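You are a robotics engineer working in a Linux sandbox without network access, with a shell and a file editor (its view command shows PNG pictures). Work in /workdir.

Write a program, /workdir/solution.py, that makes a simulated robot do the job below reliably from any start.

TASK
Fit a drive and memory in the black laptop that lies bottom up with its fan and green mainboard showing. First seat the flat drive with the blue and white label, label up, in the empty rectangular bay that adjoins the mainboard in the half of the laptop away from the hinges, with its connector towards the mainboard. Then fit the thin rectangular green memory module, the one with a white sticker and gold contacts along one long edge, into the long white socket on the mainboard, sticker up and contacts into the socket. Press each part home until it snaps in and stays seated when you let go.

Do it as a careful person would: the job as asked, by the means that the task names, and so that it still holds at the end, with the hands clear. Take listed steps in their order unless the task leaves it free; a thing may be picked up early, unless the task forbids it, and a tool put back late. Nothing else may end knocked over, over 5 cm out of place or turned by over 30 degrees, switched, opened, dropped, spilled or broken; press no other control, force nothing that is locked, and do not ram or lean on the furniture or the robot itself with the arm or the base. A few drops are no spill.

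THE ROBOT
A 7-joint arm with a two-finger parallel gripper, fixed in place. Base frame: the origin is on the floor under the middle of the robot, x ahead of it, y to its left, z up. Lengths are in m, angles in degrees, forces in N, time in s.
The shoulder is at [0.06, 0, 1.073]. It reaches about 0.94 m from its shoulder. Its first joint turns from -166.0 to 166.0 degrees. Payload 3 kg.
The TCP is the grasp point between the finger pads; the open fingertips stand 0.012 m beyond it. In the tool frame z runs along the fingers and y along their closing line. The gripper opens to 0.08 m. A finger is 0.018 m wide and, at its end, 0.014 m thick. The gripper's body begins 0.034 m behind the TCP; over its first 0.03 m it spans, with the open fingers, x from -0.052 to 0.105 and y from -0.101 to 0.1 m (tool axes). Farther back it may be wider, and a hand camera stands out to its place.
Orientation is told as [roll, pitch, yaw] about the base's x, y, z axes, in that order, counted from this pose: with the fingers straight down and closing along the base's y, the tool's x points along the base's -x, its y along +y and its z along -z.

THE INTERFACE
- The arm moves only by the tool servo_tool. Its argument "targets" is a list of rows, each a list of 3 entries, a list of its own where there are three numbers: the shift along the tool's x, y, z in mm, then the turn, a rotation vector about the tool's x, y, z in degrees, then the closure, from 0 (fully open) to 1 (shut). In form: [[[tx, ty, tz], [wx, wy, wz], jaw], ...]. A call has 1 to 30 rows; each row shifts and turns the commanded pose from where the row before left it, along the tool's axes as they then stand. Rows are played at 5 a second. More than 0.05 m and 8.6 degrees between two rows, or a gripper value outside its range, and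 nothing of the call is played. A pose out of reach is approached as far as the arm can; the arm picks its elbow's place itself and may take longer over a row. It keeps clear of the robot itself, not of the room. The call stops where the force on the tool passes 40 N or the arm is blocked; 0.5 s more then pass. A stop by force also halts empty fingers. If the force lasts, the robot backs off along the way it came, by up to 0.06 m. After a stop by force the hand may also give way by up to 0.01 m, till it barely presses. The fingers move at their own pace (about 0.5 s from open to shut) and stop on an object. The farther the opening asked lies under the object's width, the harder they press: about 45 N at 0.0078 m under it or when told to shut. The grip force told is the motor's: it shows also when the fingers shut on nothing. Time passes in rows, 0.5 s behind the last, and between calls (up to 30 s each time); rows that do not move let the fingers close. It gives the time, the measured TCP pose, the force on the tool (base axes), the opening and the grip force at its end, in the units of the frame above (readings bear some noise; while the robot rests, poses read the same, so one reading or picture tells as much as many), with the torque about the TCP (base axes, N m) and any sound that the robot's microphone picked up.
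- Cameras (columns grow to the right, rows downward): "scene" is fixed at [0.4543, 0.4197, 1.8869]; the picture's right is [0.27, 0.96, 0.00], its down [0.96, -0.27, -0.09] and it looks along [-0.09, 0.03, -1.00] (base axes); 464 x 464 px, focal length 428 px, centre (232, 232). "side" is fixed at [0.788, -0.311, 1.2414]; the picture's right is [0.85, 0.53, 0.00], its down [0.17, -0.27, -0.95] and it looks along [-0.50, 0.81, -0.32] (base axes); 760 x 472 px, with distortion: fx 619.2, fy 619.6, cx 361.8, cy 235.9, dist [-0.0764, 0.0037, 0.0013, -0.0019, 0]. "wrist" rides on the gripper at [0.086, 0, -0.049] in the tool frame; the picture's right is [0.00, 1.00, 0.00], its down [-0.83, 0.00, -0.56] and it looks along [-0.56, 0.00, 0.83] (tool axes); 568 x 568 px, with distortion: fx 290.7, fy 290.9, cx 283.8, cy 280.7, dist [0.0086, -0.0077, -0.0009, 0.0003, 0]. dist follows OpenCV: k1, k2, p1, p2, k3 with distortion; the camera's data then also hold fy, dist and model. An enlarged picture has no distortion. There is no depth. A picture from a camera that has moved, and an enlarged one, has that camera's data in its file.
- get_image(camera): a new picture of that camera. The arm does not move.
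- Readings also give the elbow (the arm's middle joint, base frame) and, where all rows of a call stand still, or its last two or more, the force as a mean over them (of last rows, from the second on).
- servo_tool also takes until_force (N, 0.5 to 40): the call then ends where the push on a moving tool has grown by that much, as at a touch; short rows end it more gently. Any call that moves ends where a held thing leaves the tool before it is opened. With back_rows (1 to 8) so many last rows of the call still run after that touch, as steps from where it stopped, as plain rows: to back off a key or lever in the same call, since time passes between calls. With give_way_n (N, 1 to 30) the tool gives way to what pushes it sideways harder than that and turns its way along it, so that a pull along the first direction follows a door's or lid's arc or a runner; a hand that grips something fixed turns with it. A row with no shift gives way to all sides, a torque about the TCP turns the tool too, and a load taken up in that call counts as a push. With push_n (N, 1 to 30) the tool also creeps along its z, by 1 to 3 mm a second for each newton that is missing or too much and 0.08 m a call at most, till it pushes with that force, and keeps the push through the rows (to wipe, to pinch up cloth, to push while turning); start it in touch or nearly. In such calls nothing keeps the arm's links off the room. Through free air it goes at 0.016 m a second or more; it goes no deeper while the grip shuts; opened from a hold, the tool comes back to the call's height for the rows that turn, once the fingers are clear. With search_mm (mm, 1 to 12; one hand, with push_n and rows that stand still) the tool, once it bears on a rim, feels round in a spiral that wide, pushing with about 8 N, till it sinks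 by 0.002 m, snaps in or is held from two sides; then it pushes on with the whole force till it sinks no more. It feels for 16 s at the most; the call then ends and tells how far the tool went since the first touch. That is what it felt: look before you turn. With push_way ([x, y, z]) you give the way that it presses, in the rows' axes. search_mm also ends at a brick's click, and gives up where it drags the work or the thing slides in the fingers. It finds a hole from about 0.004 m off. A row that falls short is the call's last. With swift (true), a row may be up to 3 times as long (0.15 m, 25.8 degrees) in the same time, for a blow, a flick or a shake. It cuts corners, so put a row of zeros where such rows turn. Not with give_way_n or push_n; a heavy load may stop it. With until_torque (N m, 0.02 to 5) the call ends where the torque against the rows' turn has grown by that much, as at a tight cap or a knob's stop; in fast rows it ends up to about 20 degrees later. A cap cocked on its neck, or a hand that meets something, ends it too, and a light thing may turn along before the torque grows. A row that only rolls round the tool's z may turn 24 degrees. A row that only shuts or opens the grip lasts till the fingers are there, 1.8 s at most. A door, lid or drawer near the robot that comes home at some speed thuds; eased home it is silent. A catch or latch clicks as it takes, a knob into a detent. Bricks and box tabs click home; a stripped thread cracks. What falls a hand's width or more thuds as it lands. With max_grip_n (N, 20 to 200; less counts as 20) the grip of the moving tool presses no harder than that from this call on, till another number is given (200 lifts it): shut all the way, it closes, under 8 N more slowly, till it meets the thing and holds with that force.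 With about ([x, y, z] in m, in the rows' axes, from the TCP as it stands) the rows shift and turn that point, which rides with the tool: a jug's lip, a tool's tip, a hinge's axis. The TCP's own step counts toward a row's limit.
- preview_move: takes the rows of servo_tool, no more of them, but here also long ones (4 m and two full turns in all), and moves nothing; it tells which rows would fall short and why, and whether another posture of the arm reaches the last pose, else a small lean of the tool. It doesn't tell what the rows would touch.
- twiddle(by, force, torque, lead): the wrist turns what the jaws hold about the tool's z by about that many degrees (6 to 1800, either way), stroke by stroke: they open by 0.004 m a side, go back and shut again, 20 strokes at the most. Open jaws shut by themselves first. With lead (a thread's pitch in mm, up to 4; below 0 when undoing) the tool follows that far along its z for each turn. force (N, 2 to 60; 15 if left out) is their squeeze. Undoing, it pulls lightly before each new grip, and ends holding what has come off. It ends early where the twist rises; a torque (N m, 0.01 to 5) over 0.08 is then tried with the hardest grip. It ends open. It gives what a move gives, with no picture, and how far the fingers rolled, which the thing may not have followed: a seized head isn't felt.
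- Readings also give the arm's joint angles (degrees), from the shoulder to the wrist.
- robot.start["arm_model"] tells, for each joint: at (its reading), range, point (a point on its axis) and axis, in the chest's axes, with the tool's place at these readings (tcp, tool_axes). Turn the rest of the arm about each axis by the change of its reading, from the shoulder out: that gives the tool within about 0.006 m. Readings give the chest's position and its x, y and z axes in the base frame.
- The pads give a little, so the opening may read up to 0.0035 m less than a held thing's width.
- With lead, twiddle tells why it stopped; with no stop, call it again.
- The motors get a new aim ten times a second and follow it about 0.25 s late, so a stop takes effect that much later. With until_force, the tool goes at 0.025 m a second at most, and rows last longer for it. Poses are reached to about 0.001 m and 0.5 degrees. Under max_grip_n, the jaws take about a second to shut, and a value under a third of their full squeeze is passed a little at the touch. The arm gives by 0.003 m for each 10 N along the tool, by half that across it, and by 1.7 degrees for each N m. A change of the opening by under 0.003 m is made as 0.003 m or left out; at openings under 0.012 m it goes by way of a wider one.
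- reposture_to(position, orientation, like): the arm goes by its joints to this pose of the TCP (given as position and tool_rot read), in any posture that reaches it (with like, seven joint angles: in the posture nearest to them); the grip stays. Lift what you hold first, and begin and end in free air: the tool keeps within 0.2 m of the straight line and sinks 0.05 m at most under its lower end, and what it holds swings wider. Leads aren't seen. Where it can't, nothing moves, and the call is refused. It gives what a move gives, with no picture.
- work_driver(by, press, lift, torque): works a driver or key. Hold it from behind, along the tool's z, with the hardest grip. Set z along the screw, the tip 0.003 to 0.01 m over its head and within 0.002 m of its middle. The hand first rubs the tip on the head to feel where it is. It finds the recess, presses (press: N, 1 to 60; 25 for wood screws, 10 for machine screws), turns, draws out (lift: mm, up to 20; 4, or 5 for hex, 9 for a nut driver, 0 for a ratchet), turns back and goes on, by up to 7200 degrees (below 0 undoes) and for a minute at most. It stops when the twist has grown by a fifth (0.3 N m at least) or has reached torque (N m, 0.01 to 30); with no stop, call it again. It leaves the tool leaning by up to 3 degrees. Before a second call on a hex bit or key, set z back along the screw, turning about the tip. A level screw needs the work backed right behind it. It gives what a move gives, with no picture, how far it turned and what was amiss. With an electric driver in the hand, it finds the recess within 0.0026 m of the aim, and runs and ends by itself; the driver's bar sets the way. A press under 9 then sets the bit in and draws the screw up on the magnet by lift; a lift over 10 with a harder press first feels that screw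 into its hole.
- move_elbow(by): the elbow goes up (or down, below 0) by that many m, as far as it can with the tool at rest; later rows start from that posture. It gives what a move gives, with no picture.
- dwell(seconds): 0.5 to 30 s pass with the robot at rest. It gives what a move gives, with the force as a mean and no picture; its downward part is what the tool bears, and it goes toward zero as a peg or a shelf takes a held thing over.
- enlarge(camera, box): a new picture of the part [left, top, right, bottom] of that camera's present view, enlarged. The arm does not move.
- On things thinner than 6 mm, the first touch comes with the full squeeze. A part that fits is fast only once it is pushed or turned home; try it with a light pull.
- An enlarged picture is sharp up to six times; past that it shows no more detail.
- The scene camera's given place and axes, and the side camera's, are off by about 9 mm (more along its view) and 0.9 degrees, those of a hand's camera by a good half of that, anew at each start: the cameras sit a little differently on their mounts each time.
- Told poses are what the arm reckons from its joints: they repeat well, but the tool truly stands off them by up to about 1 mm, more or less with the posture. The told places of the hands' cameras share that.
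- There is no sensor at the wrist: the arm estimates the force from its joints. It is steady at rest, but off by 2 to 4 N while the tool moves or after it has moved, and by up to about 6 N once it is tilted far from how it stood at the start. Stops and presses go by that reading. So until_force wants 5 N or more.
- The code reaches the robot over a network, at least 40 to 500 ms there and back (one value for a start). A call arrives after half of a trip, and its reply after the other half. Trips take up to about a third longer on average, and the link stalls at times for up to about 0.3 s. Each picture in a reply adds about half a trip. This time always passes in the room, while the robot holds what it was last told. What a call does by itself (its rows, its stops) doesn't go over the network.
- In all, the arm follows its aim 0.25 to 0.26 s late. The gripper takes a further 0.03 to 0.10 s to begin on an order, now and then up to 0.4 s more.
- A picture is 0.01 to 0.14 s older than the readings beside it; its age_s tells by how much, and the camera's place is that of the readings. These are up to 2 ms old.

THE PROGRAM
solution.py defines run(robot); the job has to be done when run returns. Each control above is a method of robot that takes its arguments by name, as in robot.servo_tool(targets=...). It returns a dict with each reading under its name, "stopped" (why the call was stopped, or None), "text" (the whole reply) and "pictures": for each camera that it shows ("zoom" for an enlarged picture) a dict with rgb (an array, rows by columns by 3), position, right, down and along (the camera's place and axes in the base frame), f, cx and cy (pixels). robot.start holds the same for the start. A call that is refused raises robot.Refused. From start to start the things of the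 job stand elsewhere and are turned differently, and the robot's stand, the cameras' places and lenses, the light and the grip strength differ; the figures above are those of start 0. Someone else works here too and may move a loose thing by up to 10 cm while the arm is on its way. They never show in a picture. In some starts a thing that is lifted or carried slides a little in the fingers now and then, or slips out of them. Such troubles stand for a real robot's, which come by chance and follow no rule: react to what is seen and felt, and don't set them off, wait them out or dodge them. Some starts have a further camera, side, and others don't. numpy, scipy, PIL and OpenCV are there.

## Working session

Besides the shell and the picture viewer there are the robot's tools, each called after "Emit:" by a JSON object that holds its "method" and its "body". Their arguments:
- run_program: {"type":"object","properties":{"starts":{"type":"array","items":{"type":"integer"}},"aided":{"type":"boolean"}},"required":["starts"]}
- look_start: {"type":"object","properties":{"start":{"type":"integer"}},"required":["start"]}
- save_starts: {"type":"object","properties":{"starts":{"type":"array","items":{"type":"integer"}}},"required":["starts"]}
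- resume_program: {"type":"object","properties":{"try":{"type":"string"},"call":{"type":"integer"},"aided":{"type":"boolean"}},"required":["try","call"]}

Start 0 reads:
t: 0.0
position: [-0.035, 0.472, 1.074]
tool_rot: [-0.1, 0.0, -0.1]
wrist_force: [0.0, 0.0, 0.0]
ft_torque: [0.0, 0.0, 0.0]
gripper_width: 0.08
gripper_force: 0.1
joint angles: [43.6, -19.7, 53.9, 130.3, 17.9, 62.9, 87.5]
elbow: [-0.0301, 0.006, 1.3871]
chest position: [-0.0002, 0.0, 1.0731]
chest axes: [[1.0, 0.0, 0.0], [0.0, 1.0, 0.0], [0.0, 0.0, 1.0]]
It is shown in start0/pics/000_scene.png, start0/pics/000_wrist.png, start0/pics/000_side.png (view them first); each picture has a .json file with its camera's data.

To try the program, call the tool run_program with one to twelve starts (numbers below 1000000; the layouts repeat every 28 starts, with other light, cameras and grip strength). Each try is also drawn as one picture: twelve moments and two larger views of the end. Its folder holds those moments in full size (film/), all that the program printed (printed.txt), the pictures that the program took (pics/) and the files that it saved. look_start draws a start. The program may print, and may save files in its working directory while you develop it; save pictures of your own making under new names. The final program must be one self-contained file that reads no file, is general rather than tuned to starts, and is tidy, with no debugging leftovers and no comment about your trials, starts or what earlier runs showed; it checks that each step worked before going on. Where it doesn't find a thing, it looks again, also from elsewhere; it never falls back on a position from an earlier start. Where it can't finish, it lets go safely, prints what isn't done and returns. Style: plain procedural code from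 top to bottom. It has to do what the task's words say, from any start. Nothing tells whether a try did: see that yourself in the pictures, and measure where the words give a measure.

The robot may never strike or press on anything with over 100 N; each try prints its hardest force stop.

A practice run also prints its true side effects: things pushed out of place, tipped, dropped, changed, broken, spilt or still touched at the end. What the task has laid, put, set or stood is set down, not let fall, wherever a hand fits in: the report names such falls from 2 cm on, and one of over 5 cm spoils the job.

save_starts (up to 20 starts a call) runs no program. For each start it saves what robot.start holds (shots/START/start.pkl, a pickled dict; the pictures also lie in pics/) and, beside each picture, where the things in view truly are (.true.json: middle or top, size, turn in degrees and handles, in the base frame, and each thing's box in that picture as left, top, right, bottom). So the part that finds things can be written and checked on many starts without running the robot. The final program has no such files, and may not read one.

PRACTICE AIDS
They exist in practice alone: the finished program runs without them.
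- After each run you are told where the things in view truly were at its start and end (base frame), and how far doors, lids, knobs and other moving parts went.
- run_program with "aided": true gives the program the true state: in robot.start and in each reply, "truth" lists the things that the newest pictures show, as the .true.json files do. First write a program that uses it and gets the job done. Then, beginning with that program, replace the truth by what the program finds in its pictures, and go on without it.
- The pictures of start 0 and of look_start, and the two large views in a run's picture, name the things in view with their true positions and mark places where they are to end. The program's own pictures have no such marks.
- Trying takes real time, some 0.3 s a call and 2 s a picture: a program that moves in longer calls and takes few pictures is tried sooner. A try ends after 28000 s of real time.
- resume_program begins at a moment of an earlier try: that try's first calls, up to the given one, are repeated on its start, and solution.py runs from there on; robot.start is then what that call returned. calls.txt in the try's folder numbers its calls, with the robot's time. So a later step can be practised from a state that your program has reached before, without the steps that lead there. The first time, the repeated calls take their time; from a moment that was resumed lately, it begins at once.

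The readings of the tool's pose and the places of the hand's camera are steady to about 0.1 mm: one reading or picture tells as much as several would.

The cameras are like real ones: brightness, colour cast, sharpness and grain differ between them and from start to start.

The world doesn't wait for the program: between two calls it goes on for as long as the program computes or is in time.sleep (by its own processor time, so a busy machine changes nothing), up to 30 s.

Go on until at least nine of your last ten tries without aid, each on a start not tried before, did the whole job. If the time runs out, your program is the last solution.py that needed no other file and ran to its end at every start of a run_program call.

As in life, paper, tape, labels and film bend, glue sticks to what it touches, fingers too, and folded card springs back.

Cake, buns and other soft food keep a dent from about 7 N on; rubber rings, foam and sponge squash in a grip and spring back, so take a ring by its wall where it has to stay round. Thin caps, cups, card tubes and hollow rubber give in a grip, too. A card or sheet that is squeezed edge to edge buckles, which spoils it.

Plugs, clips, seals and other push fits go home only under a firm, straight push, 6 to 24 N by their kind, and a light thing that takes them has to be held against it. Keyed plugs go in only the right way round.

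```bash
cd /workdir && ls -laR . | head -50 && cat start0/pics/*.json && nproc && free -g && python3 -c "import cv2, numpy, scipy; print(cv2.__version__, numpy.__version__, scipy.__version__)"
```

```text
.:
total 16
drwxr-xr-x  4 agent agent 4096 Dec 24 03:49 .
drwxr-xr-x 22 root  root  4096 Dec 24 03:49 ..
drwxr-xr-x  2 agent agent 4096 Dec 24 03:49 pics
drwxr-xr-x  3 agent agent 4096 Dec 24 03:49 start0

./pics:
total 8
drwxr-xr-x 2 agent agent 4096 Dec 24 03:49 .
drwxr-xr-x 4 agent agent 4096 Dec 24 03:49 ..

./start0:
total 12
drwxr-xr-x 3 agent agent 4096 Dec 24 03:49 .
drwxr-xr-x 4 agent agent 4096 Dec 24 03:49 ..
drwxr-xr-x 2 agent agent 4096 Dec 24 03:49 pics

./start0/pics:
total 1268
drwxr-xr-x 2 agent agent   4096 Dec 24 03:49 .
drwxr-xr-x 3 agent agent   4096 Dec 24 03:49 ..
-rw-r--r-- 1 agent agent    193 Jan  1  1970 000_scene.json
-rw-r--r-- 1 agent agent 382965 Jan  1  1970 000_scene.png
-rw-r--r-- 1 agent agent    272 Jan  1  1970 000_side.json
-rw-r--r-- 1 agent agent 452308 Jan  1  1970 000_side.png
-rw-r--r-- 1 agent agent    273 Jan  1  1970 000_wrist.json
-rw-r--r-- 1 agent agent 435632 Jan  1  1970 000_wrist.png
{"position": [0.4543, 0.4197, 1.8869], "right": [0.27, 0.9629, 0.0], "down": [0.9587, -0.2688, -0.0925], "along": [-0.0891, 0.025, -0.9957], "f": 427.9, "cx": 232.0, "cy": 232.0, "age_s": 0.04}{"position": [0.788, -0.311, 1.2414], "right": [0.8506, 0.5258, 0.0], "down": [0.1681, -0.272, -0.9475], "along": [-0.4981, 0.806, -0.3198], "f": 619.2, "cx": 361.8, "cy": 235.9, "fy": 619.6, "dist": [-0.0764, 0.0037, 0.0013, -0.0019, 0], "model": "radial", "age_s": 0.05}{"position": [-0.1215, 0.4726, 1.1237], "right": [0.0006, 1.0, -0.0009], "down": [0.8273, 0.0, 0.5618], "along": [0.5618, -0.0012, -0.8273], "f": 290.7, "cx": 283.8, "cy": 280.7, "fy":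 290.9, "dist": [0.0086, -0.0077, -0.0009, 0.0003, 0], "model": "radial", "age_s": 0.039}2
               total        used        free      shared  buff/cache   available
Mem:               3           0           3           0           0           3
Swap:              0           0           0
4.12.0 2.3.5 1.16.1
```

View /workdir/start0/pics/000_scene.png

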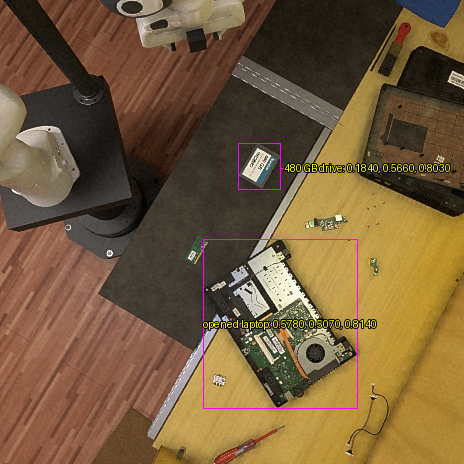

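View /workdir/start0/pics/000_wrist.png

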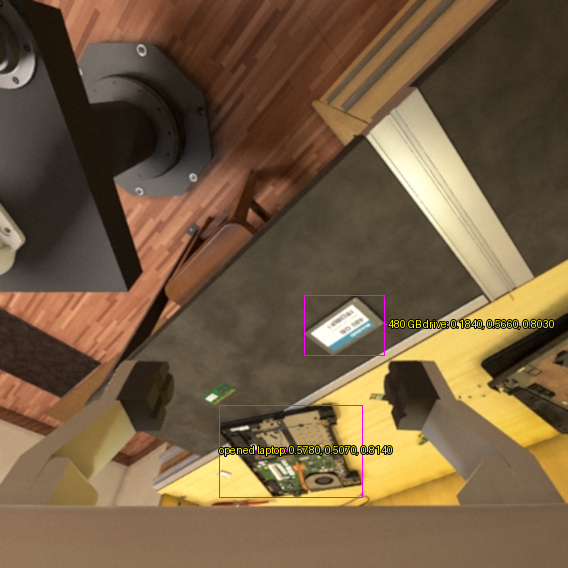

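View /workdir/start0/pics/000_side.png

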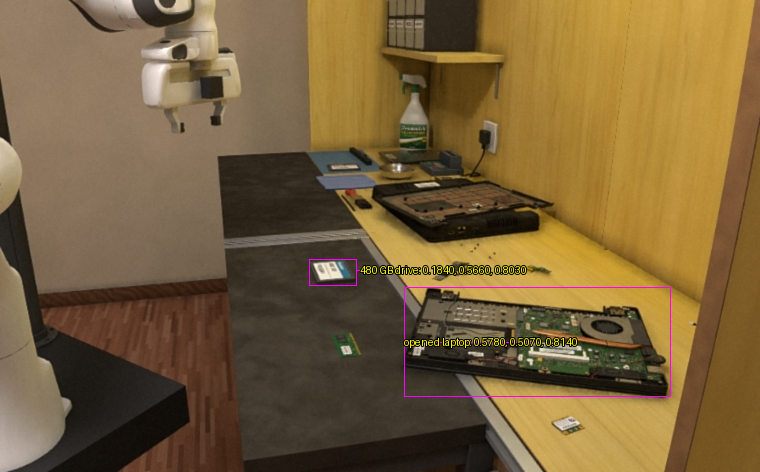

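Emit:
{"method": "save_starts", "body": {"starts": [0,1,2,3,4,5,6,7,8,9,10,11,12,13,14,15,16,17,18,19]}}

```text
shots/0: start.pkl, pics/000_scene.true.json, pics/000_wrist.true.json, pics/000_side.true.json
shots/1: start.pkl, pics/000_scene.true.json, pics/000_wrist.true.json, pics/000_side.true.json
shots/2: start.pkl, pics/000_scene.true.json, pics/000_wrist.true.json, pics/000_side.true.json
shots/3: start.pkl, pics/000_scene.true.json, pics/000_wrist.true.json, pics/000_side.true.json
shots/4: start.pkl, pics/000_scene.true.json, pics/000_wrist.true.json, pics/000_side.true.json
shots/5: start.pkl, pics/000_scene.true.json, pics/000_wrist.true.json, pics/000_side.true.json
shots/6: start.pkl, pics/000_scene.true.json, pics/000_wrist.true.json, pics/000_side.true.json
shots/7: start.pkl, pics/000_scene.true.json, pics/000_wrist.true.json, pics/000_side.true.json
shots/8: start.pkl, pics/000_scene.true.json, pics/000_wrist.true.json, pics/000_side.true.json
shots/9: start.pkl, pics/000_scene.true.json, pics/000_wrist.true.json, pics/000_side.true.json
shots/10: start.pkl, pics/000_scene.true.json, pics/000_wrist.true.json, pics/000_side.true.json
shots/11: start.pkl, pics/000_scene.true.json, pics/000_wrist.true.json, pics/000_side.true.json
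shots/12: start.pkl, pics/000_scene.true.json, pics/000_wrist.true.json, pics/000_side.true.json
shots/13: start.pkl, pics/000_scene.true.json, pics/000_wrist.true.json, pics/000_side.true.json
shots/14: start.pkl, pics/000_scene.true.json, pics/000_wrist.true.json, pics/000_side.true.json
shots/15: start.pkl, pics/000_scene.true.json, pics/000_wrist.true.json, pics/000_side.true.json
shots/16: start.pkl, pics/000_scene.true.json, pics/000_wrist.true.json, pics/000_side.true.json
shots/17: start.pkl, pics/000_scene.true.json, pics/000_wrist.true.json, pics/000_side.true.json
shots/18: start.pkl, pics/000_scene.true.json, pics/000_wrist.true.json, pics/000_side.true.json
shots/19: start.pkl, pics/000_scene.true.json, pics/000_wrist.true.json, pics/000_side.true.json
```

```bash
cd /workdir && ls -R shots | head -40; cat shots/0/pics/*.true.json
```

```text
shots:
0
1
10
11
12
13
14
15
16
17
18
19
2
3
4
5
6
7
8
9

shots/0:
pics
start.pkl

shots/0/pics:
000_scene.json
000_scene.png
000_scene.true.json
000_side.json
000_side.png
000_side.true.json
000_wrist.json
000_wrist.png
000_wrist.true.json

shots/1:
pics
start.pkl
{"time_s": 0.0, "things": [{"name": "opened laptop", "centre": [0.578, 0.507, 0.814], "size": [0.34, 0.236, 0.014], "yaw": -162.0, "tilt": 0, "foot_top_z": [0.807, 0.821], "box": [203, 239, 357, 408]}, {"name": "480 GB drive", "centre": [0.184, 0.566, 0.803], "size": [0.1, 0.07, 0.007], "yaw": -45.0, "tilt": 0, "foot_top_z": [0.8, 0.807], "box": [238, 143, 280, 189]}]}{"time_s": 0.0, "things": [{"name": "opened laptop", "centre": [0.578, 0.507, 0.814], "size": [0.34, 0.236, 0.014], "yaw": -162.0, "tilt": 0, "foot_top_z": [0.807, 0.821], "box": [404, 287, 670, 396]}, {"name": "480 GB drive", "centre": [0.184, 0.566, 0.803], "size": [0.1, 0.07, 0.007], "yaw":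 -45.0, "tilt": 0, "foot_top_z": [0.8, 0.807], "box": [309, 259, 356, 285]}]}{"time_s": 0.0, "things": [{"name": "opened laptop", "centre": [0.578, 0.507, 0.814], "size": [0.34, 0.236, 0.014], "yaw": -162.0, "tilt": 0, "foot_top_z": [0.807, 0.821], "box": [219, 405, 362, 497]}, {"name": "480 GB drive", "centre": [0.184, 0.566, 0.803], "size": [0.1, 0.07, 0.007], "yaw": -45.0, "tilt": 0, "foot_top_z": [0.8, 0.807], "box": [304, 295, 384, 355]}]}
```

Emit:
{"method": "save_starts", "body": {"starts": [20,21,22,23,24,25,26,27,28,29,30,31,32,33,34,35,36,37,38,39]}}

```text
shots/20: start.pkl, pics/000_scene.true.json, pics/000_wrist.true.json, pics/000_side.true.json
shots/21: start.pkl, pics/000_scene.true.json, pics/000_wrist.true.json, pics/000_side.true.json
shots/22: start.pkl, pics/000_scene.true.json, pics/000_wrist.true.json, pics/000_side.true.json
shots/23: start.pkl, pics/000_scene.true.json, pics/000_wrist.true.json, pics/000_side.true.json
shots/24: start.pkl, pics/000_scene.true.json, pics/000_wrist.true.json, pics/000_side.true.json
shots/25: start.pkl, pics/000_scene.true.json, pics/000_wrist.true.json, pics/000_side.true.json
shots/26: start.pkl, pics/000_scene.true.json, pics/000_wrist.true.json, pics/000_side.true.json
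shots/27: start.pkl, pics/000_scene.true.json, pics/000_wrist.true.json, pics/000_side.true.json
shots/28: start.pkl, pics/000_scene.true.json, pics/000_wrist.true.json, pics/000_side.true.json
shots/29: start.pkl, pics/000_scene.true.json, pics/000_wrist.true.json, pics/000_side.true.json
shots/30: start.pkl, pics/000_scene.true.json, pics/000_wrist.true.json, pics/000_side.true.json
shots/31: start.pkl, pics/000_scene.true.json, pics/000_wrist.true.json, pics/000_side.true.json
shots/32: start.pkl, pics/000_scene.true.json, pics/000_wrist.true.json, pics/000_side.true.json
shots/33: start.pkl, pics/000_scene.true.json, pics/000_wrist.true.json, pics/000_side.true.json
shots/34: start.pkl, pics/000_scene.true.json, pics/000_wrist.true.json, pics/000_side.true.json
shots/35: start.pkl, pics/000_scene.true.json, pics/000_wrist.true.json, pics/000_side.true.json
shots/36: start.pkl, pics/000_scene.true.json, pics/000_wrist.true.json, pics/000_side.true.json
shots/37: start.pkl, pics/000_scene.true.json, pics/000_wrist.true.json, pics/000_side.true.json
shots/38: start.pkl, pics/000_scene.true.json, pics/000_wrist.true.json, pics/000_side.true.json
shots/39: start.pkl, pics/000_scene.true.json, pics/000_wrist.true.json, pics/000_side.true.json
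```

```bash
cd /workdir && cat > info.py <<'E'
import pickle, json, glob, numpy as np
s=pickle.load(open('shots/0/start.pkl','rb'))
for k,v in s.items():
    if k!='pictures': print(k, ':', v)
print({k:list(v.keys()) for k,v in s['pictures'].items()})
for i in range(40):
    s=pickle.load(open(f'shots/{i}/start.pkl','rb'))
    print(i, s['position'], s['tool_rot'], list(s['pictures']), s['pictures']['scene']['position'], s['pictures']['scene']['f'], s['pictures']['scene']['rgb'].shape, s.get('chest position', s.get('chest_position')))
    th={}
    for f in glob.glob(f'shots/{i}/pics/*.true.json'):
        for t in json.load(open(f))['things']:
            th[t['name']]=t
    for t in th.values(): print('    ',t['name'],t['centre'],t['size'],t['yaw'],t['tilt'],t['foot_top_z'])
E
python3 info.py
```

```text
stopped : None
text : t: 0.0
position: [-0.035, 0.472, 1.074]
tool_rot: [-0.1, 0.0, -0.1]
wrist_force: [0.0, 0.0, 0.0]
ft_torque: [0.0, 0.0, 0.0]
gripper_width: 0.08
gripper_force: 0.1
joint angles: [43.6, -19.7, 53.9, 130.3, 17.9, 62.9, 87.5]
elbow: [-0.0301, 0.006, 1.3871]
chest position: [-0.0002, 0.0, 1.0731]
chest axes: [[1.0, 0.0, 0.0], [0.0, 1.0, 0.0], [0.0, 0.0, 1.0]]
t : 0.0
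position : [-0.035, 0.472, 1.074]
tool_rot : [-0.1, 0.0, -0.1]
wrist_force : [0.0, 0.0, 0.0]
ft_torque : [0.0, 0.0, 0.0]
gripper_width : 0.08
gripper_force : 0.1
joint angles : [43.6, -19.7, 53.9, 130.3, 17.9, 62.9, 87.5]
elbow : [-0.0301, 0.006, 1.3871]
chest position : [-0.0002, 0.0, 1.0731]
chest axes : [[1.0, 0.0, 0.0], [0.0, 1.0, 0.0], [0.0, 0.0, 1.0]]
arm_model : {'at': [43.64, -19.74, 53.89, 130.28, 17.89, 62.88, 87.53], 'range': [[-164.0, 164.0], [-99.0, 99.0], [-164.0, 164.0], [6.0, 174.0], [-164.0, 164.0], [-33.0, 179.0], [-209.0, 119.0]], 'point': [[0.06, 0.0, 0.0], [0.06, 0.0, 0.0], [-0.0172, -0.0737, 0.2974], [-0.0301, 0.0062, 0.3139], [-0.0389, 0.3844, 0.2084], [-0.0389, 0.3844, 0.2084], [-0.0351, 0.4722, 0.1013]], 'axis': [[0.0, 0.0, 1.0], [-0.6902, 0.7237, 0.0], [-0.2444, -0.2331, 0.9412], [-0.957, -0.0983, -0.2729], [0.0389, 0.8888, -0.4566], [-0.999, 0.044, 0.0005], [-0.0005, -0.0009, -1.0]], 'slides': [False, False, False, False, False, False, False], 'tcp': [-0.0351, 0.4721, 0.0013], 'tool_axes': [[-1.0, 0.0009, 0.0005], [0.0009, 1.0, -0.0009], [-0.0005, -0.0009, -1.0]]}
{'scene': ['position', 'right', 'down', 'along', 'f', 'cx', 'cy', 'age_s', 'rgb'], 'wrist': ['position', 'right', 'down', 'along', 'f', 'cx', 'cy', 'fy', 'dist', 'model', 'age_s', 'rgb'], 'side': ['position', 'right', 'down', 'along', 'f', 'cx', 'cy', 'fy', 'dist', 'model', 'age_s', 'rgb']}
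0 [-0.035, 0.472, 1.074] [-0.1, 0.0, -0.1] ['scene', 'wrist', 'side'] [0.4543 0.4197 1.8869] 427.9 (464, 464, 3) [-0.0002, 0.0, 1.0731]
     opened laptop [0.578, 0.507, 0.814] [0.34, 0.236, 0.014] -162.0 0 [0.807, 0.821]
     480 GB drive [0.184, 0.566, 0.803] [0.1, 0.07, 0.007] -45.0 0 [0.8, 0.807]
1 [-0.0524, 0.4582, 1.0587] [0.0, 0.0, 0.1] ['scene', 'wrist', 'side'] [0.3561 0.6932 1.8638] 409.0 (464, 464, 3) [0.0001, 0.0, 1.0728]
     opened laptop [0.57, 0.586, 0.814] [0.34, 0.236, 0.014] -148.0 0 [0.807, 0.821]
     480 GB drive [0.148, 0.601, 0.803] [0.1, 0.07, 0.007] -45.0 0 [0.8, 0.807]
2 [0.3543, 0.4334, 1.022] [0.0, 0.0, 0.0] ['scene', 'wrist', 'side'] [0.6413 0.6975 1.7391] 482.8 (464, 464, 3) [0.0, -0.0, 1.0731]
     opened laptop [0.563, 0.506, 0.814] [0.34, 0.236, 0.014] 52.0 0 [0.807, 0.821]
     clock battery [0.421, 0.409, 0.819] [0.029, 0.021, 0.004] 52.0 0 [0.817, 0.821]Traceback (most recent call last):
  File "/workdir/info.py", line 13, in <module>
    for t in th.values(): print('    ',t['name'],t['centre'],t['size'],t['yaw'],t['tilt'],t['foot_top_z'])
                                                             ~^^^^^^^^
KeyError: 'size'
```

```bash
cd /workdir && cat > info.py <<'E'
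import pickle, json, glob, numpy as np
for i in range(40):
    s=pickle.load(open(f'shots/{i}/start.pkl','rb'))
    print(i, s['position'], s['tool_rot'], len(s['pictures']), s['pictures']['scene']['position'], s['pictures']['scene']['f'], s['pictures']['scene']['rgb'].shape[:2], s.get('chest position')[2])
    th={}
    for f in glob.glob(f'shots/{i}/pics/*.true.json'):
        for t in json.load(open(f))['things']:
            th[t['name']]=t
    for t in th.values(): 
        if i<28 or 'lap' in t['name']: print('    ',*[v for k,v in t.items() if k not in ('box','foot_top_z') and not (k=='size' and ('lap' in t['name'] or 'drive' in t['name']))])
E
python3 info.py
python3 - <<'E'
from PIL import Image
for b in range(2):
    W=Image.new('RGB',(464*4,464*4))
    for i in range(16):
        im=Image.open(f'/workdir/shots/{i+16*b}/pics/000_scene.png')
        W.paste(im,((i%4)*464,(i//4)*464))
    W.save(f'/workdir/pics/m{b}.png')
E
```

```text
0 [-0.035, 0.472, 1.074] [-0.1, 0.0, -0.1] 3 [0.4543 0.4197 1.8869] 427.9 (464, 464) 1.0731
     opened laptop [0.578, 0.507, 0.814] -162.0 0
     480 GB drive [0.184, 0.566, 0.803] -45.0 0
1 [-0.0524, 0.4582, 1.0587] [0.0, 0.0, 0.1] 3 [0.3561 0.6932 1.8638] 409.0 (464, 464) 1.0728
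     opened laptop [0.57, 0.586, 0.814] -148.0 0
     480 GB drive [0.148, 0.601, 0.803] -45.0 0
2 [0.3543, 0.4334, 1.022] [0.0, 0.0, 0.0] 3 [0.6413 0.6975 1.7391] 482.8 (464, 464) 1.0731
     opened laptop [0.563, 0.506, 0.814] 52.0 0
     clock battery [0.421, 0.409, 0.819] [0.029, 0.021, 0.004] 52.0 0
     clock battery lead [0.428, 0.439, 0.818] [[0.429, 0.454, 0.817], [0.429, 0.454, 0.817], [0.426, 0.423, 0.819], [0.426, 0.423, 0.819]] 0.819
     8 GB memory module [0.424, 0.354, 0.801] [0.068, 0.03, 0.002] -45.0 0
     cooling fan [0.52, 0.398, 0.814] turns [0.0, 0.0, 1.0] [0.52, 0.398, 0.814] -0.0 [0.0, 360.0]
     480 GB drive [0.255, 0.566, 0.803] -45.0 0
     laptop lid [0.556, 0.512, 0.803] [[0.47, 0.579, 0.803]] turns [-0.62, -0.79, 0.0] [0.65, 0.438, 0.806] -0.0 [0.0, 135.0]
     usb board [0.444, 0.692, 0.803] [0.034, 0.11, 0.006] 174.0 0
     black aerial lead [0.624, 0.584, 0.811] [[0.642, 0.603, 0.811], [0.589, 0.568, 0.811], [0.586, 0.55, 0.811], [0.672, 0.582, 0.811]] 0.811
     grey aerial lead [0.621, 0.589, 0.811] [[0.649, 0.602, 0.811], [0.585, 0.581, 0.811], [0.581, 0.558, 0.811], [0.673, 0.583, 0.811]] 0.811
3 [0.4078, 0.3636, 1.0566] [0.0, 0.0, 0.0] 3 [0.0571 0.5364 2.1165] 637.4 (464, 464) 1.073
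     opened laptop [0.512, 0.477, 0.814] 148.0 0
     8 GB memory module [0.354, 0.354, 0.801] [0.068, 0.03, 0.002] -45.0 0
     laptop lid [0.507, 0.469, 0.803] [[0.449, 0.377, 0.803]] turns [0.85, -0.53, 0.0] [0.571, 0.57, 0.806] -0.0 [0.0, 135.0]
     grey aerial lead [0.423, 0.526, 0.811] [[0.424, 0.578, 0.811], [0.408, 0.553, 0.811], [0.435, 0.491, 0.811], [0.459, 0.49, 0.811]] 0.811
     black aerial lead [0.428, 0.53, 0.811] [[0.426, 0.577, 0.811], [0.408, 0.546, 0.811], [0.448, 0.497, 0.811], [0.466, 0.495, 0.811]] 0.811
     clock battery lead [0.593, 0.35, 0.818] [[0.608, 0.349, 0.819], [0.577, 0.348, 0.817], [0.577, 0.348, 0.817], [0.608, 0.349, 0.819]] 0.819
     clock battery [0.623, 0.345, 0.819] [0.029, 0.021, 0.004] 148.0 0
     cooling fan [0.624, 0.445, 0.814] turns [0.0, 0.0, 1.0] [0.624, 0.445, 0.814] -0.0 [0.0, 360.0]
     wireless card [0.679, 0.328, 0.801] [0.027, 0.03, 0.003] -33.0 0
     480 GB drive [0.184, 0.566, 0.803] -45.0 0
     usb board [0.373, 0.692, 0.803] [0.034, 0.11, 0.006] 174.0 0
4 [0.0869, 0.3757, 1.037] [0.0, 0.0, 0.0] 3 [0.5105 0.6329 1.7719] 493.4 (464, 464) 1.073
     opened laptop [0.506, 0.565, 0.814] 139.0 0
     8 GB memory module [0.354, 0.424, 0.801] [0.068, 0.03, 0.002] -45.0 0
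     480 GB drive [0.184, 0.636, 0.803] -45.0 0
5 [0.4239, 0.2352, 1.0538] [0.0, 0.0, 0.1] 3 [0.2725 0.508  1.8086] 446.7 (464, 464) 1.0729
     opened laptop [0.573, 0.456, 0.814] -46.0 0
     8 GB memory module [0.353, 0.283, 0.801] [0.068, 0.03, 0.002] -45.0 0
     wireless card [0.679, 0.258, 0.801] [0.027, 0.03, 0.003] -33.0 0
     black aerial lead [0.642, 0.385, 0.811] [[0.63, 0.421, 0.811], [0.613, 0.427, 0.811], [0.633, 0.338, 0.811], [0.655, 0.359, 0.811]] 0.811
     grey aerial lead [0.647, 0.387, 0.811] [[0.644, 0.424, 0.811], [0.621, 0.43, 0.811], [0.635, 0.337, 0.811], [0.656, 0.357, 0.811]] 0.811
     cooling fan [0.471, 0.512, 0.814] turns [0.0, 0.0, 1.0] [0.471, 0.512, 0.814] -0.0 [0.0, 360.0]
     laptop lid [0.579, 0.462, 0.803] [[0.657, 0.538, 0.803]] turns [-0.7, 0.71, 0.0] [0.493, 0.378, 0.806] -0.0 [0.0, 135.0]
     480 GB drive [0.184, 0.495, 0.803] -45.0 0
     clock battery [0.495, 0.609, 0.819] [0.029, 0.021, 0.004] -46.0 0
6 [0.3624, 0.3228, 1.0561] [0.0, -0.1, 0.0] 3 [0.1226 0.5435 1.7956] 490.1 (464, 464) 1.0731
     opened laptop [0.536, 0.626, 0.814] -146.0 0
     8 GB memory module [0.354, 0.424, 0.801] [0.068, 0.03, 0.002] -45.0 0
     grey aerial lead [0.455, 0.565, 0.811] [[0.503, 0.583, 0.811], [0.408, 0.587, 0.811], [0.425, 0.561, 0.811], [0.492, 0.562, 0.811]] 0.811
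     black aerial lead [0.454, 0.571, 0.811] [[0.501, 0.591, 0.811], [0.409, 0.588, 0.811], [0.431, 0.559, 0.811], [0.492, 0.576, 0.811]] 0.811
     wireless card [0.679, 0.399, 0.801] [0.027, 0.03, 0.003] -33.0 0
     laptop lid [0.541, 0.619, 0.803] [[0.602, 0.529, 0.803]] turns [0.83, 0.56, 0.0] [0.474, 0.718, 0.806] -0.0 [0.0, 135.0]
     480 GB drive [0.184, 0.636, 0.803] -45.0 0
7 [0.1072, 0.4975, 1.0479] [0.0, 0.0, 0.0] 3 [0.3883 0.2675 1.7854] 497.4 (464, 464) 1.073
     opened laptop [0.393, 0.42, 0.814] -67.0 0
     480 GB drive [0.113, 0.566, 0.803] -45.0 0
     cooling fan [0.319, 0.51, 0.814] turns [0.0, 0.0, 1.0] [0.319, 0.51, 0.814] -0.0 [0.0, 360.0]
     8 GB memory module [0.283, 0.354, 0.801] [0.068, 0.03, 0.002] -45.0 0
     clock battery [0.377, 0.591, 0.819] [0.029, 0.021, 0.004] -67.0 0
     usb board [0.303, 0.692, 0.803] [0.034, 0.11, 0.006] 174.0 0
     laptop lid [0.401, 0.423, 0.803] [[0.502, 0.466, 0.803]] turns [-0.39, 0.92, 0.0] [0.291, 0.376, 0.806] -0.0 [0.0, 135.0]
     black aerial lead [0.432, 0.329, 0.811] [[0.434, 0.367, 0.811], [0.421, 0.378, 0.811], [0.407, 0.288, 0.811], [0.435, 0.3, 0.811]] 0.811
     grey aerial lead [0.438, 0.329, 0.811] [[0.448, 0.364, 0.811], [0.429, 0.379, 0.811], [0.408, 0.287, 0.811], [0.436, 0.298, 0.811]] 0.811
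8 [0.0742, 0.4049, 1.062] [-0.1, 0.0, 0.0] 3 [0.0396 0.3523 1.7734] 517.1 (464, 464) 1.073
     opened laptop [0.534, 0.5, 0.814] 33.0 0
     480 GB drive [0.148, 0.601, 0.803] -45.0 0
     8 GB memory module [0.318, 0.389, 0.801] [0.068, 0.03, 0.002] -45.0 0
     clock battery [0.368, 0.454, 0.819] [0.029, 0.021, 0.004] 33.0 0
9 [0.2058, 0.4274, 1.0635] [0.0, 0.0, 0.1] 3 [0.6044 0.7381 1.8155] 460.3 (464, 464) 1.0729
     opened laptop [0.556, 0.564, 0.814] -167.0 0
     8 GB memory module [0.318, 0.389, 0.801] [0.068, 0.03, 0.002] -45.0 0
     480 GB drive [0.148, 0.601, 0.803] -45.0 0
     grey aerial lead [0.459, 0.535, 0.811] [[0.51, 0.535, 0.811], [0.422, 0.572, 0.811], [0.431, 0.537, 0.811], [0.492, 0.519, 0.811]] 0.811
     black aerial lead [0.46, 0.541, 0.811] [[0.511, 0.544, 0.811], [0.424, 0.572, 0.811], [0.434, 0.538, 0.811], [0.497, 0.532, 0.811]] 0.811
     usb board [0.338, 0.728, 0.803] [0.034, 0.11, 0.006] 174.0 0
10 [0.4393, 0.1064, 0.9988] [0.0, 0.0, 0.0] 3 [0.4135 0.2838 1.821 ] 495.3 (464, 464) 1.0731
     opened laptop [0.532, 0.402, 0.814] 50.0 0
     cooling fan [0.485, 0.295, 0.814] turns [0.0, 0.0, 1.0] [0.485, 0.295, 0.814] -0.0 [0.0, 360.0]
     clock battery [0.386, 0.31, 0.819] [0.029, 0.021, 0.004] 50.0 0
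     8 GB memory module [0.318, 0.318, 0.801] [0.068, 0.03, 0.002] -45.0 0
     wireless card [0.643, 0.293, 0.801] [0.027, 0.03, 0.003] -33.0 0
     laptop lid [0.525, 0.407, 0.803] [[0.442, 0.478, 0.803]] turns [-0.65, -0.76, 0.0] [0.617, 0.33, 0.806] -0.0 [0.0, 135.0]
     black aerial lead [0.596, 0.477, 0.811] [[0.615, 0.495, 0.811], [0.561, 0.462, 0.811], [0.556, 0.445, 0.811], [0.643, 0.473, 0.811]] 0.811
     grey aerial lead [0.593, 0.482, 0.811] [[0.616, 0.497, 0.811], [0.557, 0.476, 0.811], [0.552, 0.452, 0.811], [0.644, 0.474, 0.811]] 0.811
11 [0.198, 0.4604, 1.0878] [0.0, 0.0, 0.1] 3 [0.2068 0.5108 1.8248] 443.4 (464, 464) 1.0729
     opened laptop [0.524, 0.526, 0.814] 45.0 0
     480 GB drive [0.113, 0.566, 0.803] -45.0 0
     8 GB memory module [0.283, 0.354, 0.801] [0.068, 0.03, 0.002] -45.0 0
     clock battery [0.371, 0.446, 0.819] [0.029, 0.021, 0.004] 45.0 0
     clock battery lead [0.382, 0.475, 0.818] [[0.384, 0.49, 0.817], [0.384, 0.49, 0.817], [0.378, 0.46, 0.819], [0.378, 0.46, 0.819]] 0.819
     usb board [0.302, 0.692, 0.803] [0.034, 0.11, 0.006] 174.0 0
     cooling fan [0.468, 0.423, 0.814] turns [0.0, 0.0, 1.0] [0.468, 0.423, 0.814] -0.0 [0.0, 360.0]
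     laptop lid [0.518, 0.532, 0.803] [[0.44, 0.609, 0.803]] turns [-0.71, -0.71, 0.0] [0.602, 0.447, 0.806] -0.0 [0.0, 135.0]
12 [0.4537, 0.159, 1.0238] [0.0, 0.0, 0.0] 3 [0.2675 0.2873 1.815 ] 426.8 (464, 464) 1.073
     opened laptop [0.5, 0.492, 0.814] 28.0 0
     8 GB memory module [0.318, 0.318, 0.801] [0.068, 0.03, 0.002] -45.0 0
     wireless card [0.643, 0.293, 0.801] [0.027, 0.03, 0.003] -33.0 0
     cooling fan [0.416, 0.411, 0.814] turns [0.0, 0.0, 1.0] [0.416, 0.411, 0.814] -0.0 [0.0, 360.0]
     clock battery [0.33, 0.461, 0.819] [0.029, 0.021, 0.004] 28.0 0
     clock battery lead [0.349, 0.485, 0.818] [[0.356, 0.499, 0.817], [0.356, 0.499, 0.817], [0.341, 0.472, 0.819], [0.341, 0.472, 0.819]] 0.819
     laptop lid [0.496, 0.499, 0.803] [[0.445, 0.596, 0.803]] turns [-0.89, -0.47, 0.0] [0.551, 0.393, 0.806] -0.0 [0.0, 135.0]
     red tester screwdriver [0.805, 0.327, 0.811] -78.0 1
13 [0.1449, 0.3477, 1.0834] [0.1, 0.0, 0.0] 3 [0.4514 0.4601 1.8253] 399.6 (464, 464) 1.0732
     opened laptop [0.535, 0.427, 0.814] -150.0 0
     8 GB memory module [0.354, 0.354, 0.801] [0.068, 0.03, 0.002] -45.0 0
     480 GB drive [0.184, 0.566, 0.803] -45.0 0
     black aerial lead [0.449, 0.378, 0.811] [[0.497, 0.395, 0.811], [0.405, 0.398, 0.811], [0.424, 0.367, 0.811], [0.487, 0.38, 0.811]] 0.811
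     grey aerial lead [0.449, 0.372, 0.811] [[0.498, 0.386, 0.811], [0.404, 0.397, 0.811], [0.418, 0.371, 0.811], [0.485, 0.366, 0.811]] 0.811
14 [0.2152, 0.4041, 1.0738] [0.0, 0.0, 0.1] 3 [0.3844 0.5961 1.8095] 433.7 (464, 464) 1.0728
     opened laptop [0.563, 0.464, 0.814] -149.0 0
     480 GB drive [0.219, 0.53, 0.803] -45.0 0
     8 GB memory module [0.389, 0.318, 0.801] [0.068, 0.03, 0.002] -45.0 0
     black aerial lead [0.478, 0.414, 0.811] [[0.525, 0.431, 0.811], [0.434, 0.433, 0.811], [0.454, 0.402, 0.811], [0.516, 0.416, 0.811]] 0.811
     grey aerial lead [0.478, 0.408, 0.811] [[0.527, 0.423, 0.811], [0.433, 0.432, 0.811], [0.448, 0.406, 0.811], [0.515, 0.402, 0.811]] 0.811
     usb board [0.408, 0.657, 0.803] [0.034, 0.11, 0.006] 174.0 0
     laptop lid [0.567, 0.457, 0.803] [[0.623, 0.363, 0.803]] turns [0.86, 0.51, 0.0] [0.506, 0.559, 0.806] -0.0 [0.0, 135.0]
15 [0.4059, 0.2648, 1.1018] [0.0, 0.0, 0.0] 3 [0.0335 0.6122 1.7455] 548.9 (464, 464) 1.0729
     opened laptop [0.474, 0.531, 0.814] -141.0 0
     8 GB memory module [0.318, 0.389, 0.801] [0.068, 0.03, 0.002] -45.0 0
     grey aerial lead [0.399, 0.463, 0.811] [[0.445, 0.485, 0.811], [0.35, 0.481, 0.811], [0.369, 0.457, 0.811], [0.436, 0.463, 0.811]] 0.811
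     black aerial lead [0.397, 0.469, 0.811] [[0.442, 0.493, 0.811], [0.351, 0.482, 0.811], [0.375, 0.455, 0.811], [0.434, 0.477, 0.811]] 0.811
     wireless card [0.643, 0.363, 0.801] [0.027, 0.03, 0.003] -33.0 0
     laptop lid [0.48, 0.524, 0.803] [[0.548, 0.439, 0.803]] turns [0.78, 0.63, 0.0] [0.405, 0.618, 0.806] -0.0 [0.0, 135.0]
16 [0.3922, 0.2852, 1.015] [0.0, 0.0, 0.0] 3 [0.7009 0.3549 1.7719] 427.3 (464, 464) 1.0731
     opened laptop [0.593, 0.46, 0.814] 143.0 0
     8 GB memory module [0.424, 0.354, 0.801] [0.068, 0.03, 0.002] -45.0 0
     grey aerial lead [0.508, 0.516, 0.811] [[0.513, 0.568, 0.811], [0.495, 0.544, 0.811], [0.517, 0.48, 0.811], [0.541, 0.477, 0.811]] 0.811
     black aerial lead [0.513, 0.519, 0.811] [[0.515, 0.567, 0.811], [0.496, 0.542, 0.811], [0.53, 0.485, 0.811], [0.548, 0.482, 0.811]] 0.811
     laptop lid [0.587, 0.453, 0.803] [[0.522, 0.365, 0.803]] turns [0.8, -0.6, 0.0] [0.659, 0.548, 0.806] -0.0 [0.0, 135.0]
     clock battery lead [0.663, 0.327, 0.818] [[0.678, 0.325, 0.819], [0.648, 0.326, 0.817], [0.648, 0.326, 0.817], [0.678, 0.325, 0.819]] 0.819
     clock battery [0.693, 0.32, 0.819] [0.029, 0.021, 0.004] 143.0 0
     480 GB drive [0.255, 0.566, 0.803] -45.0 0
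     cooling fan [0.702, 0.419, 0.814] turns [0.0, 0.0, 1.0] [0.702, 0.419, 0.814] -0.0 [0.0, 360.0]
     wireless card [0.75, 0.328, 0.801] [0.027, 0.03, 0.003] -33.0 0
17 [0.4023, 0.2716, 1.0671] [0.0, 0.0, 0.0] 3 [0.193  0.4835 1.8289] 413.4 (464, 464) 1.073
     opened laptop [0.565, 0.51, 0.814] 23.0 0
     8 GB memory module [0.353, 0.354, 0.801] [0.068, 0.03, 0.002] -45.0 0
     cooling fan [0.475, 0.436, 0.814] turns [0.0, 0.0, 1.0] [0.475, 0.436, 0.814] -0.0 [0.0, 360.0]
     clock battery [0.394, 0.494, 0.819] [0.029, 0.021, 0.004] 23.0 0
     clock battery lead [0.414, 0.516, 0.818] [[0.422, 0.53, 0.817], [0.422, 0.53, 0.817], [0.405, 0.504, 0.819], [0.405, 0.504, 0.819]] 0.819
     clock battery plug [0.421, 0.532, 0.816] [0.004, 0.004, 0.002] 23.0 0
     wireless card [0.679, 0.328, 0.801] [0.027, 0.03, 0.003] -33.0 0
     laptop lid [0.561, 0.518, 0.803] [[0.519, 0.619, 0.803]] turns [-0.92, -0.39, 0.0] [0.608, 0.408, 0.806] -0.0 [0.0, 135.0]
18 [0.0106, 0.458, 1.0986] [0.0, 0.0, 0.0] 3 [0.6374 0.4271 1.777 ] 392.5 (464, 464) 1.0731
     opened laptop [0.475, 0.477, 0.814] 30.0 0
     480 GB drive [0.113, 0.566, 0.803] -45.0 0
     clock battery [0.307, 0.44, 0.819] [0.029, 0.021, 0.004] 30.0 0
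     8 GB memory module [0.283, 0.354, 0.801] [0.068, 0.03, 0.002] -45.0 0
19 [0.1209, 0.4084, 1.0347] [-0.1, 0.0, 0.0] 3 [0.2117 0.6344 1.813 ] 497.6 (464, 464) 1.0732
     opened laptop [0.637, 0.514, 0.814] -147.0 0
     480 GB drive [0.219, 0.601, 0.803] -45.0 0
     8 GB memory module [0.389, 0.389, 0.801] [0.068, 0.03, 0.002] -45.0 0
20 [0.4791, 0.078, 1.0011] [0.0, -0.1, 0.0] 3 [0.3657 0.6283 1.8155] 414.6 (464, 464) 1.0727
     opened laptop [0.603, 0.548, 0.814] 116.0 0
     clock battery [0.627, 0.378, 0.819] [0.029, 0.021, 0.004] 116.0 0
     8 GB memory module [0.389, 0.389, 0.801] [0.068, 0.03, 0.002] -45.0 0
     wireless card [0.714, 0.363, 0.801] [0.027, 0.03, 0.003] -33.0 0
21 [0.2009, 0.4136, 1.0822] [-0.1, 0.1, 0.1] 3 [0.6072 0.1113 1.8131] 414.8 (464, 464) 1.073
     opened laptop [0.585, 0.52, 0.814] -102.0 0
     480 GB drive [0.148, 0.53, 0.803] -45.0 0
     8 GB memory module [0.318, 0.318, 0.801] [0.068, 0.03, 0.002] -45.0 0
     usb board [0.338, 0.657, 0.803] [0.034, 0.11, 0.006] 174.0 0
22 [0.4793, 0.0756, 1.0714] [-0.1, 0.0, 0.2] 3 [0.3102 0.41   1.7983] 489.4 (464, 464) 1.073
     opened laptop [0.518, 0.49, 0.814] 119.0 0
     clock battery [0.553, 0.322, 0.819] [0.029, 0.021, 0.004] 119.0 0
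     clock battery lead [0.529, 0.34, 0.818] [[0.542, 0.332, 0.819], [0.515, 0.346, 0.817], [0.515, 0.346, 0.817], [0.542, 0.332, 0.819]] 0.819
     clock battery plug [0.512, 0.345, 0.816] [0.004, 0.004, 0.002] 119.0 0
     8 GB memory module [0.354, 0.354, 0.801] [0.068, 0.03, 0.002] -45.0 0
     wireless card [0.679, 0.328, 0.801] [0.027, 0.03, 0.003] -33.0 0
     cooling fan [0.602, 0.409, 0.814] turns [0.0, 0.0, 1.0] [0.602, 0.409, 0.814] -0.0 [0.0, 360.0]
23 [0.3557, 0.3297, 1.0616] [-0.2, -0.1, 0.2] 3 [0.2028 0.6344 1.7641] 462.6 (464, 464) 1.0731
     opened laptop [0.494, 0.473, 0.814] -41.0 0
     8 GB memory module [0.318, 0.318, 0.801] [0.068, 0.03, 0.002] -45.0 0
     cooling fan [0.389, 0.522, 0.814] turns [0.0, 0.0, 1.0] [0.389, 0.522, 0.814] -0.0 [0.0, 360.0]
     laptop lid [0.5, 0.479, 0.803] [[0.572, 0.561, 0.803]] turns [-0.75, 0.66, 0.0] [0.421, 0.39, 0.806] -0.0 [0.0, 135.0]
     black aerial lead [0.568, 0.407, 0.811] [[0.554, 0.443, 0.811], [0.537, 0.447, 0.811], [0.563, 0.36, 0.811], [0.586, 0.388, 0.811]] 0.811
     grey aerial lead [0.574, 0.41, 0.811] [[0.568, 0.446, 0.811], [0.544, 0.451, 0.811], [0.565, 0.359, 0.811], [0.585, 0.381, 0.811]] 0.811
     clock battery lead [0.435, 0.611, 0.818] [[0.45, 0.61, 0.817], [0.42, 0.614, 0.819], [0.42, 0.614, 0.819], [0.45, 0.61, 0.817]] 0.819
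     clock battery [0.406, 0.621, 0.819] [0.029, 0.021, 0.004] -41.0 0
     480 GB drive [0.148, 0.53, 0.803] -45.0 0
     wireless card [0.643, 0.293, 0.801] [0.027, 0.03, 0.003] -33.0 0
     usb board [0.338, 0.657, 0.803] [0.034, 0.11, 0.006] 174.0 0
24 [0.3764, 0.4145, 1.0434] [0.0, 0.0, 0.0] 3 [0.4541 0.3374 1.8019] 405.7 (464, 464) 1.0729
     opened laptop [0.537, 0.457, 0.814] -129.0 0
     black aerial lead [0.475, 0.38, 0.811] [[0.514, 0.413, 0.811], [0.427, 0.383, 0.811], [0.456, 0.361, 0.811], [0.51, 0.396, 0.811]] 0.811
     grey aerial lead [0.478, 0.375, 0.811] [[0.518, 0.406, 0.811], [0.426, 0.382, 0.811], [0.449, 0.362, 0.811], [0.514, 0.382, 0.811]] 0.811
     8 GB memory module [0.389, 0.318, 0.801] [0.068, 0.03, 0.002] -45.0 0
     laptop lid [0.544, 0.451, 0.803] [[0.629, 0.382, 0.803]] turns [0.63, 0.78, 0.0] [0.451, 0.527, 0.806] -0.0 [0.0, 135.0]
     480 GB drive [0.219, 0.53, 0.803] -45.0 0
     cooling fan [0.582, 0.564, 0.814] turns [0.0, 0.0, 1.0] [0.582, 0.564, 0.814] -0.0 [0.0, 360.0]
     usb board [0.409, 0.657, 0.803] [0.034, 0.11, 0.006] 174.0 0
     clock battery lead [0.673, 0.522, 0.818] [[0.676, 0.537, 0.819], [0.676, 0.537, 0.819], [0.673, 0.507, 0.817], [0.673, 0.507, 0.817]] 0.819
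     clock battery [0.681, 0.551, 0.819] [0.029, 0.021, 0.004] -129.0 0
     wireless card [0.714, 0.293, 0.801] [0.027, 0.03, 0.003] -33.0 0
     power jack board [0.545, 0.739, 0.803] [0.028, 0.043, 0.007] -113.0 0
25 [0.3904, 0.2881, 1.0897] [0.0, 0.0, 0.0] 3 [0.2751 0.6589 1.8004] 460.5 (464, 464) 1.0728
     opened laptop [0.542, 0.531, 0.814] 50.0 0
     clock battery [0.397, 0.439, 0.819] [0.029, 0.021, 0.004] 50.0 0
     8 GB memory module [0.354, 0.424, 0.801] [0.068, 0.03, 0.002] -45.0 0
     cooling fan [0.496, 0.424, 0.814] turns [0.0, 0.0, 1.0] [0.496, 0.424, 0.814] -0.0 [0.0, 360.0]
     clock battery lead [0.406, 0.468, 0.818] [[0.406, 0.484, 0.817], [0.406, 0.484, 0.817], [0.403, 0.453, 0.819], [0.403, 0.453, 0.819]] 0.819
     laptop lid [0.536, 0.537, 0.803] [[0.452, 0.607, 0.803]] turns [-0.64, -0.76, 0.0] [0.627, 0.46, 0.806] -0.0 [0.0, 135.0]
     wireless card [0.679, 0.399, 0.801] [0.027, 0.03, 0.003] -33.0 0
26 [0.3585, 0.4301, 1.0854] [0.0, 0.0, 0.0] 3 [0.5289 0.2377 2.1734] 637.4 (464, 464) 1.073
     opened laptop [0.574, 0.47, 0.814] 56.0 0
     clock battery lead [0.445, 0.392, 0.818] [[0.444, 0.407, 0.817], [0.444, 0.407, 0.817], [0.444, 0.376, 0.819], [0.444, 0.376, 0.819]] 0.819
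     clock battery [0.44, 0.362, 0.819] [0.029, 0.021, 0.004] 56.0 0
     8 GB memory module [0.354, 0.354, 0.801] [0.068, 0.03, 0.002] -45.0 0
     cooling fan [0.54, 0.358, 0.814] turns [0.0, 0.0, 1.0] [0.54, 0.358, 0.814] -0.0 [0.0, 360.0]
     laptop lid [0.567, 0.474, 0.803] [[0.476, 0.535, 0.803]] turns [-0.55, -0.83, 0.0] [0.667, 0.408, 0.806] -0.0 [0.0, 135.0]
     480 GB drive [0.184, 0.566, 0.803] -45.0 0
     usb board [0.373, 0.692, 0.803] [0.034, 0.11, 0.006] 174.0 0
     grey aerial lead [0.626, 0.557, 0.811] [[0.653, 0.572, 0.811], [0.591, 0.546, 0.811], [0.589, 0.522, 0.811], [0.678, 0.555, 0.811]] 0.811
     black aerial lead [0.629, 0.552, 0.811] [[0.652, 0.57, 0.811], [0.596, 0.533, 0.811], [0.594, 0.515, 0.811], [0.677, 0.553, 0.811]] 0.811
     wireless card [0.679, 0.328, 0.801] [0.027, 0.03, 0.003] -33.0 0
27 [0.2152, 0.3854, 1.0385] [0.0, 0.0, 0.1] 3 [0.3873 0.5588 1.8247] 422.4 (464, 464) 1.0732
     opened laptop [0.604, 0.422, 0.814] 36.0 0
     480 GB drive [0.219, 0.53, 0.803] -45.0 0
     8 GB memory module [0.389, 0.318, 0.801] [0.068, 0.03, 0.002] -45.0 0
     clock battery [0.441, 0.366, 0.819] [0.029, 0.021, 0.004] 36.0 0
     clock battery lead [0.456, 0.393, 0.818] [[0.46, 0.407, 0.817], [0.46, 0.407, 0.817], [0.45, 0.378, 0.819], [0.45, 0.378, 0.819]] 0.819
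     cooling fan [0.534, 0.329, 0.814] turns [0.0, 0.0, 1.0] [0.534, 0.329, 0.814] -0.0 [0.0, 360.0]
     usb board [0.408, 0.657, 0.803] [0.034, 0.11, 0.006] 174.0 0
28 [0.4291, 0.2035, 1.0787] [0.0, 0.0, 0.1] 3 [0.4574 0.7267 1.8194] 433.6 (464, 464) 1.0729
     opened laptop [0.578, 0.507, 0.814] -162.0 0
     laptop lid [0.58, 0.499, 0.803] [[0.614, 0.395, 0.803]] turns [0.95, 0.31, 0.0] [0.543, 0.613, 0.806] -0.0 [0.0, 135.0]
29 [0.4153, 0.3695, 1.0743] [0.0, 0.0, 0.0] 3 [0.1507 0.5323 1.8385] 414.2 (464, 464) 1.0731
     opened laptop [0.57, 0.585, 0.814] -148.0 0
     laptop lid [0.574, 0.578, 0.803] [[0.632, 0.485, 0.803]] turns [0.85, 0.53, 0.0] [0.511, 0.68, 0.806] -0.0 [0.0, 135.0]
30 [0.1379, 0.3884, 1.0499] [0.0, 0.0, 0.1] 3 [0.1347 0.5028 1.7532] 518.1 (464, 464) 1.073
     opened laptop [0.563, 0.507, 0.814] 52.0 0
31 [0.3373, 0.4468, 1.063] [0.0, 0.0, -0.1] 3 [0.5999 0.599  1.7613] 482.2 (464, 464) 1.0728
     opened laptop [0.512, 0.477, 0.814] 148.0 0
     laptop lid [0.507, 0.469, 0.803] [[0.449, 0.377, 0.803]] turns [0.85, -0.53, 0.0] [0.571, 0.57, 0.806] -0.0 [0.0, 135.0]
32 [0.3499, 0.336, 1.0828] [0.0, 0.0, 0.0] 3 [0.4722 0.6467 1.7756] 528.7 (464, 464) 1.0732
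     opened laptop [0.506, 0.565, 0.814] 139.0 0
     laptop lid [0.5, 0.559, 0.803] [[0.428, 0.476, 0.803]] turns [0.75, -0.66, 0.0] [0.579, 0.649, 0.806] -0.0 [0.0, 135.0]
33 [-0.0136, 0.4104, 1.0274] [0.0, 0.0, 0.1] 3 [0.5315 0.2797 1.8279] 441.5 (464, 464) 1.073
     opened laptop [0.573, 0.456, 0.814] -46.0 0
34 [-0.0113, 0.3953, 1.0424] [0.1, -0.1, -0.1] 3 [0.6157 0.6813 1.8005] 407.5 (464, 464) 1.073
     opened laptop [0.536, 0.627, 0.814] -146.0 0
35 [-0.0644, 0.4367, 1.0939] [0.0, -0.1, 0.1] 3 [0.4293 0.1326 1.7529] 519.7 (464, 464) 1.073
     opened laptop [0.393, 0.42, 0.814] -67.0 0
36 [0.3908, 0.1252, 1.0584] [0.0, 0.2, 0.0] 3 [0.0499 0.4606 1.7674] 568.1 (464, 464) 1.0729
     opened laptop [0.534, 0.5, 0.814] 33.0 0
37 [-0.0121, 0.4939, 1.0867] [0.0, 0.1, 0.0] 3 [0.2251 0.4995 1.8731] 399.1 (464, 464) 1.073
     opened laptop [0.556, 0.564, 0.814] -167.0 0
38 [-0.0383, 0.3798, 1.0825] [0.0, 0.0, 0.0] 3 [0.2319 0.3929 1.8323] 455.8 (464, 464) 1.073
     opened laptop [0.532, 0.402, 0.814] 50.0 0
39 [0.4492, 0.1909, 1.0979] [0.0, 0.0, 0.1] 3 [0.2053 0.6421 1.7928] 428.7 (464, 464) 1.0729
     opened laptop [0.524, 0.526, 0.814] 45.0 0
```

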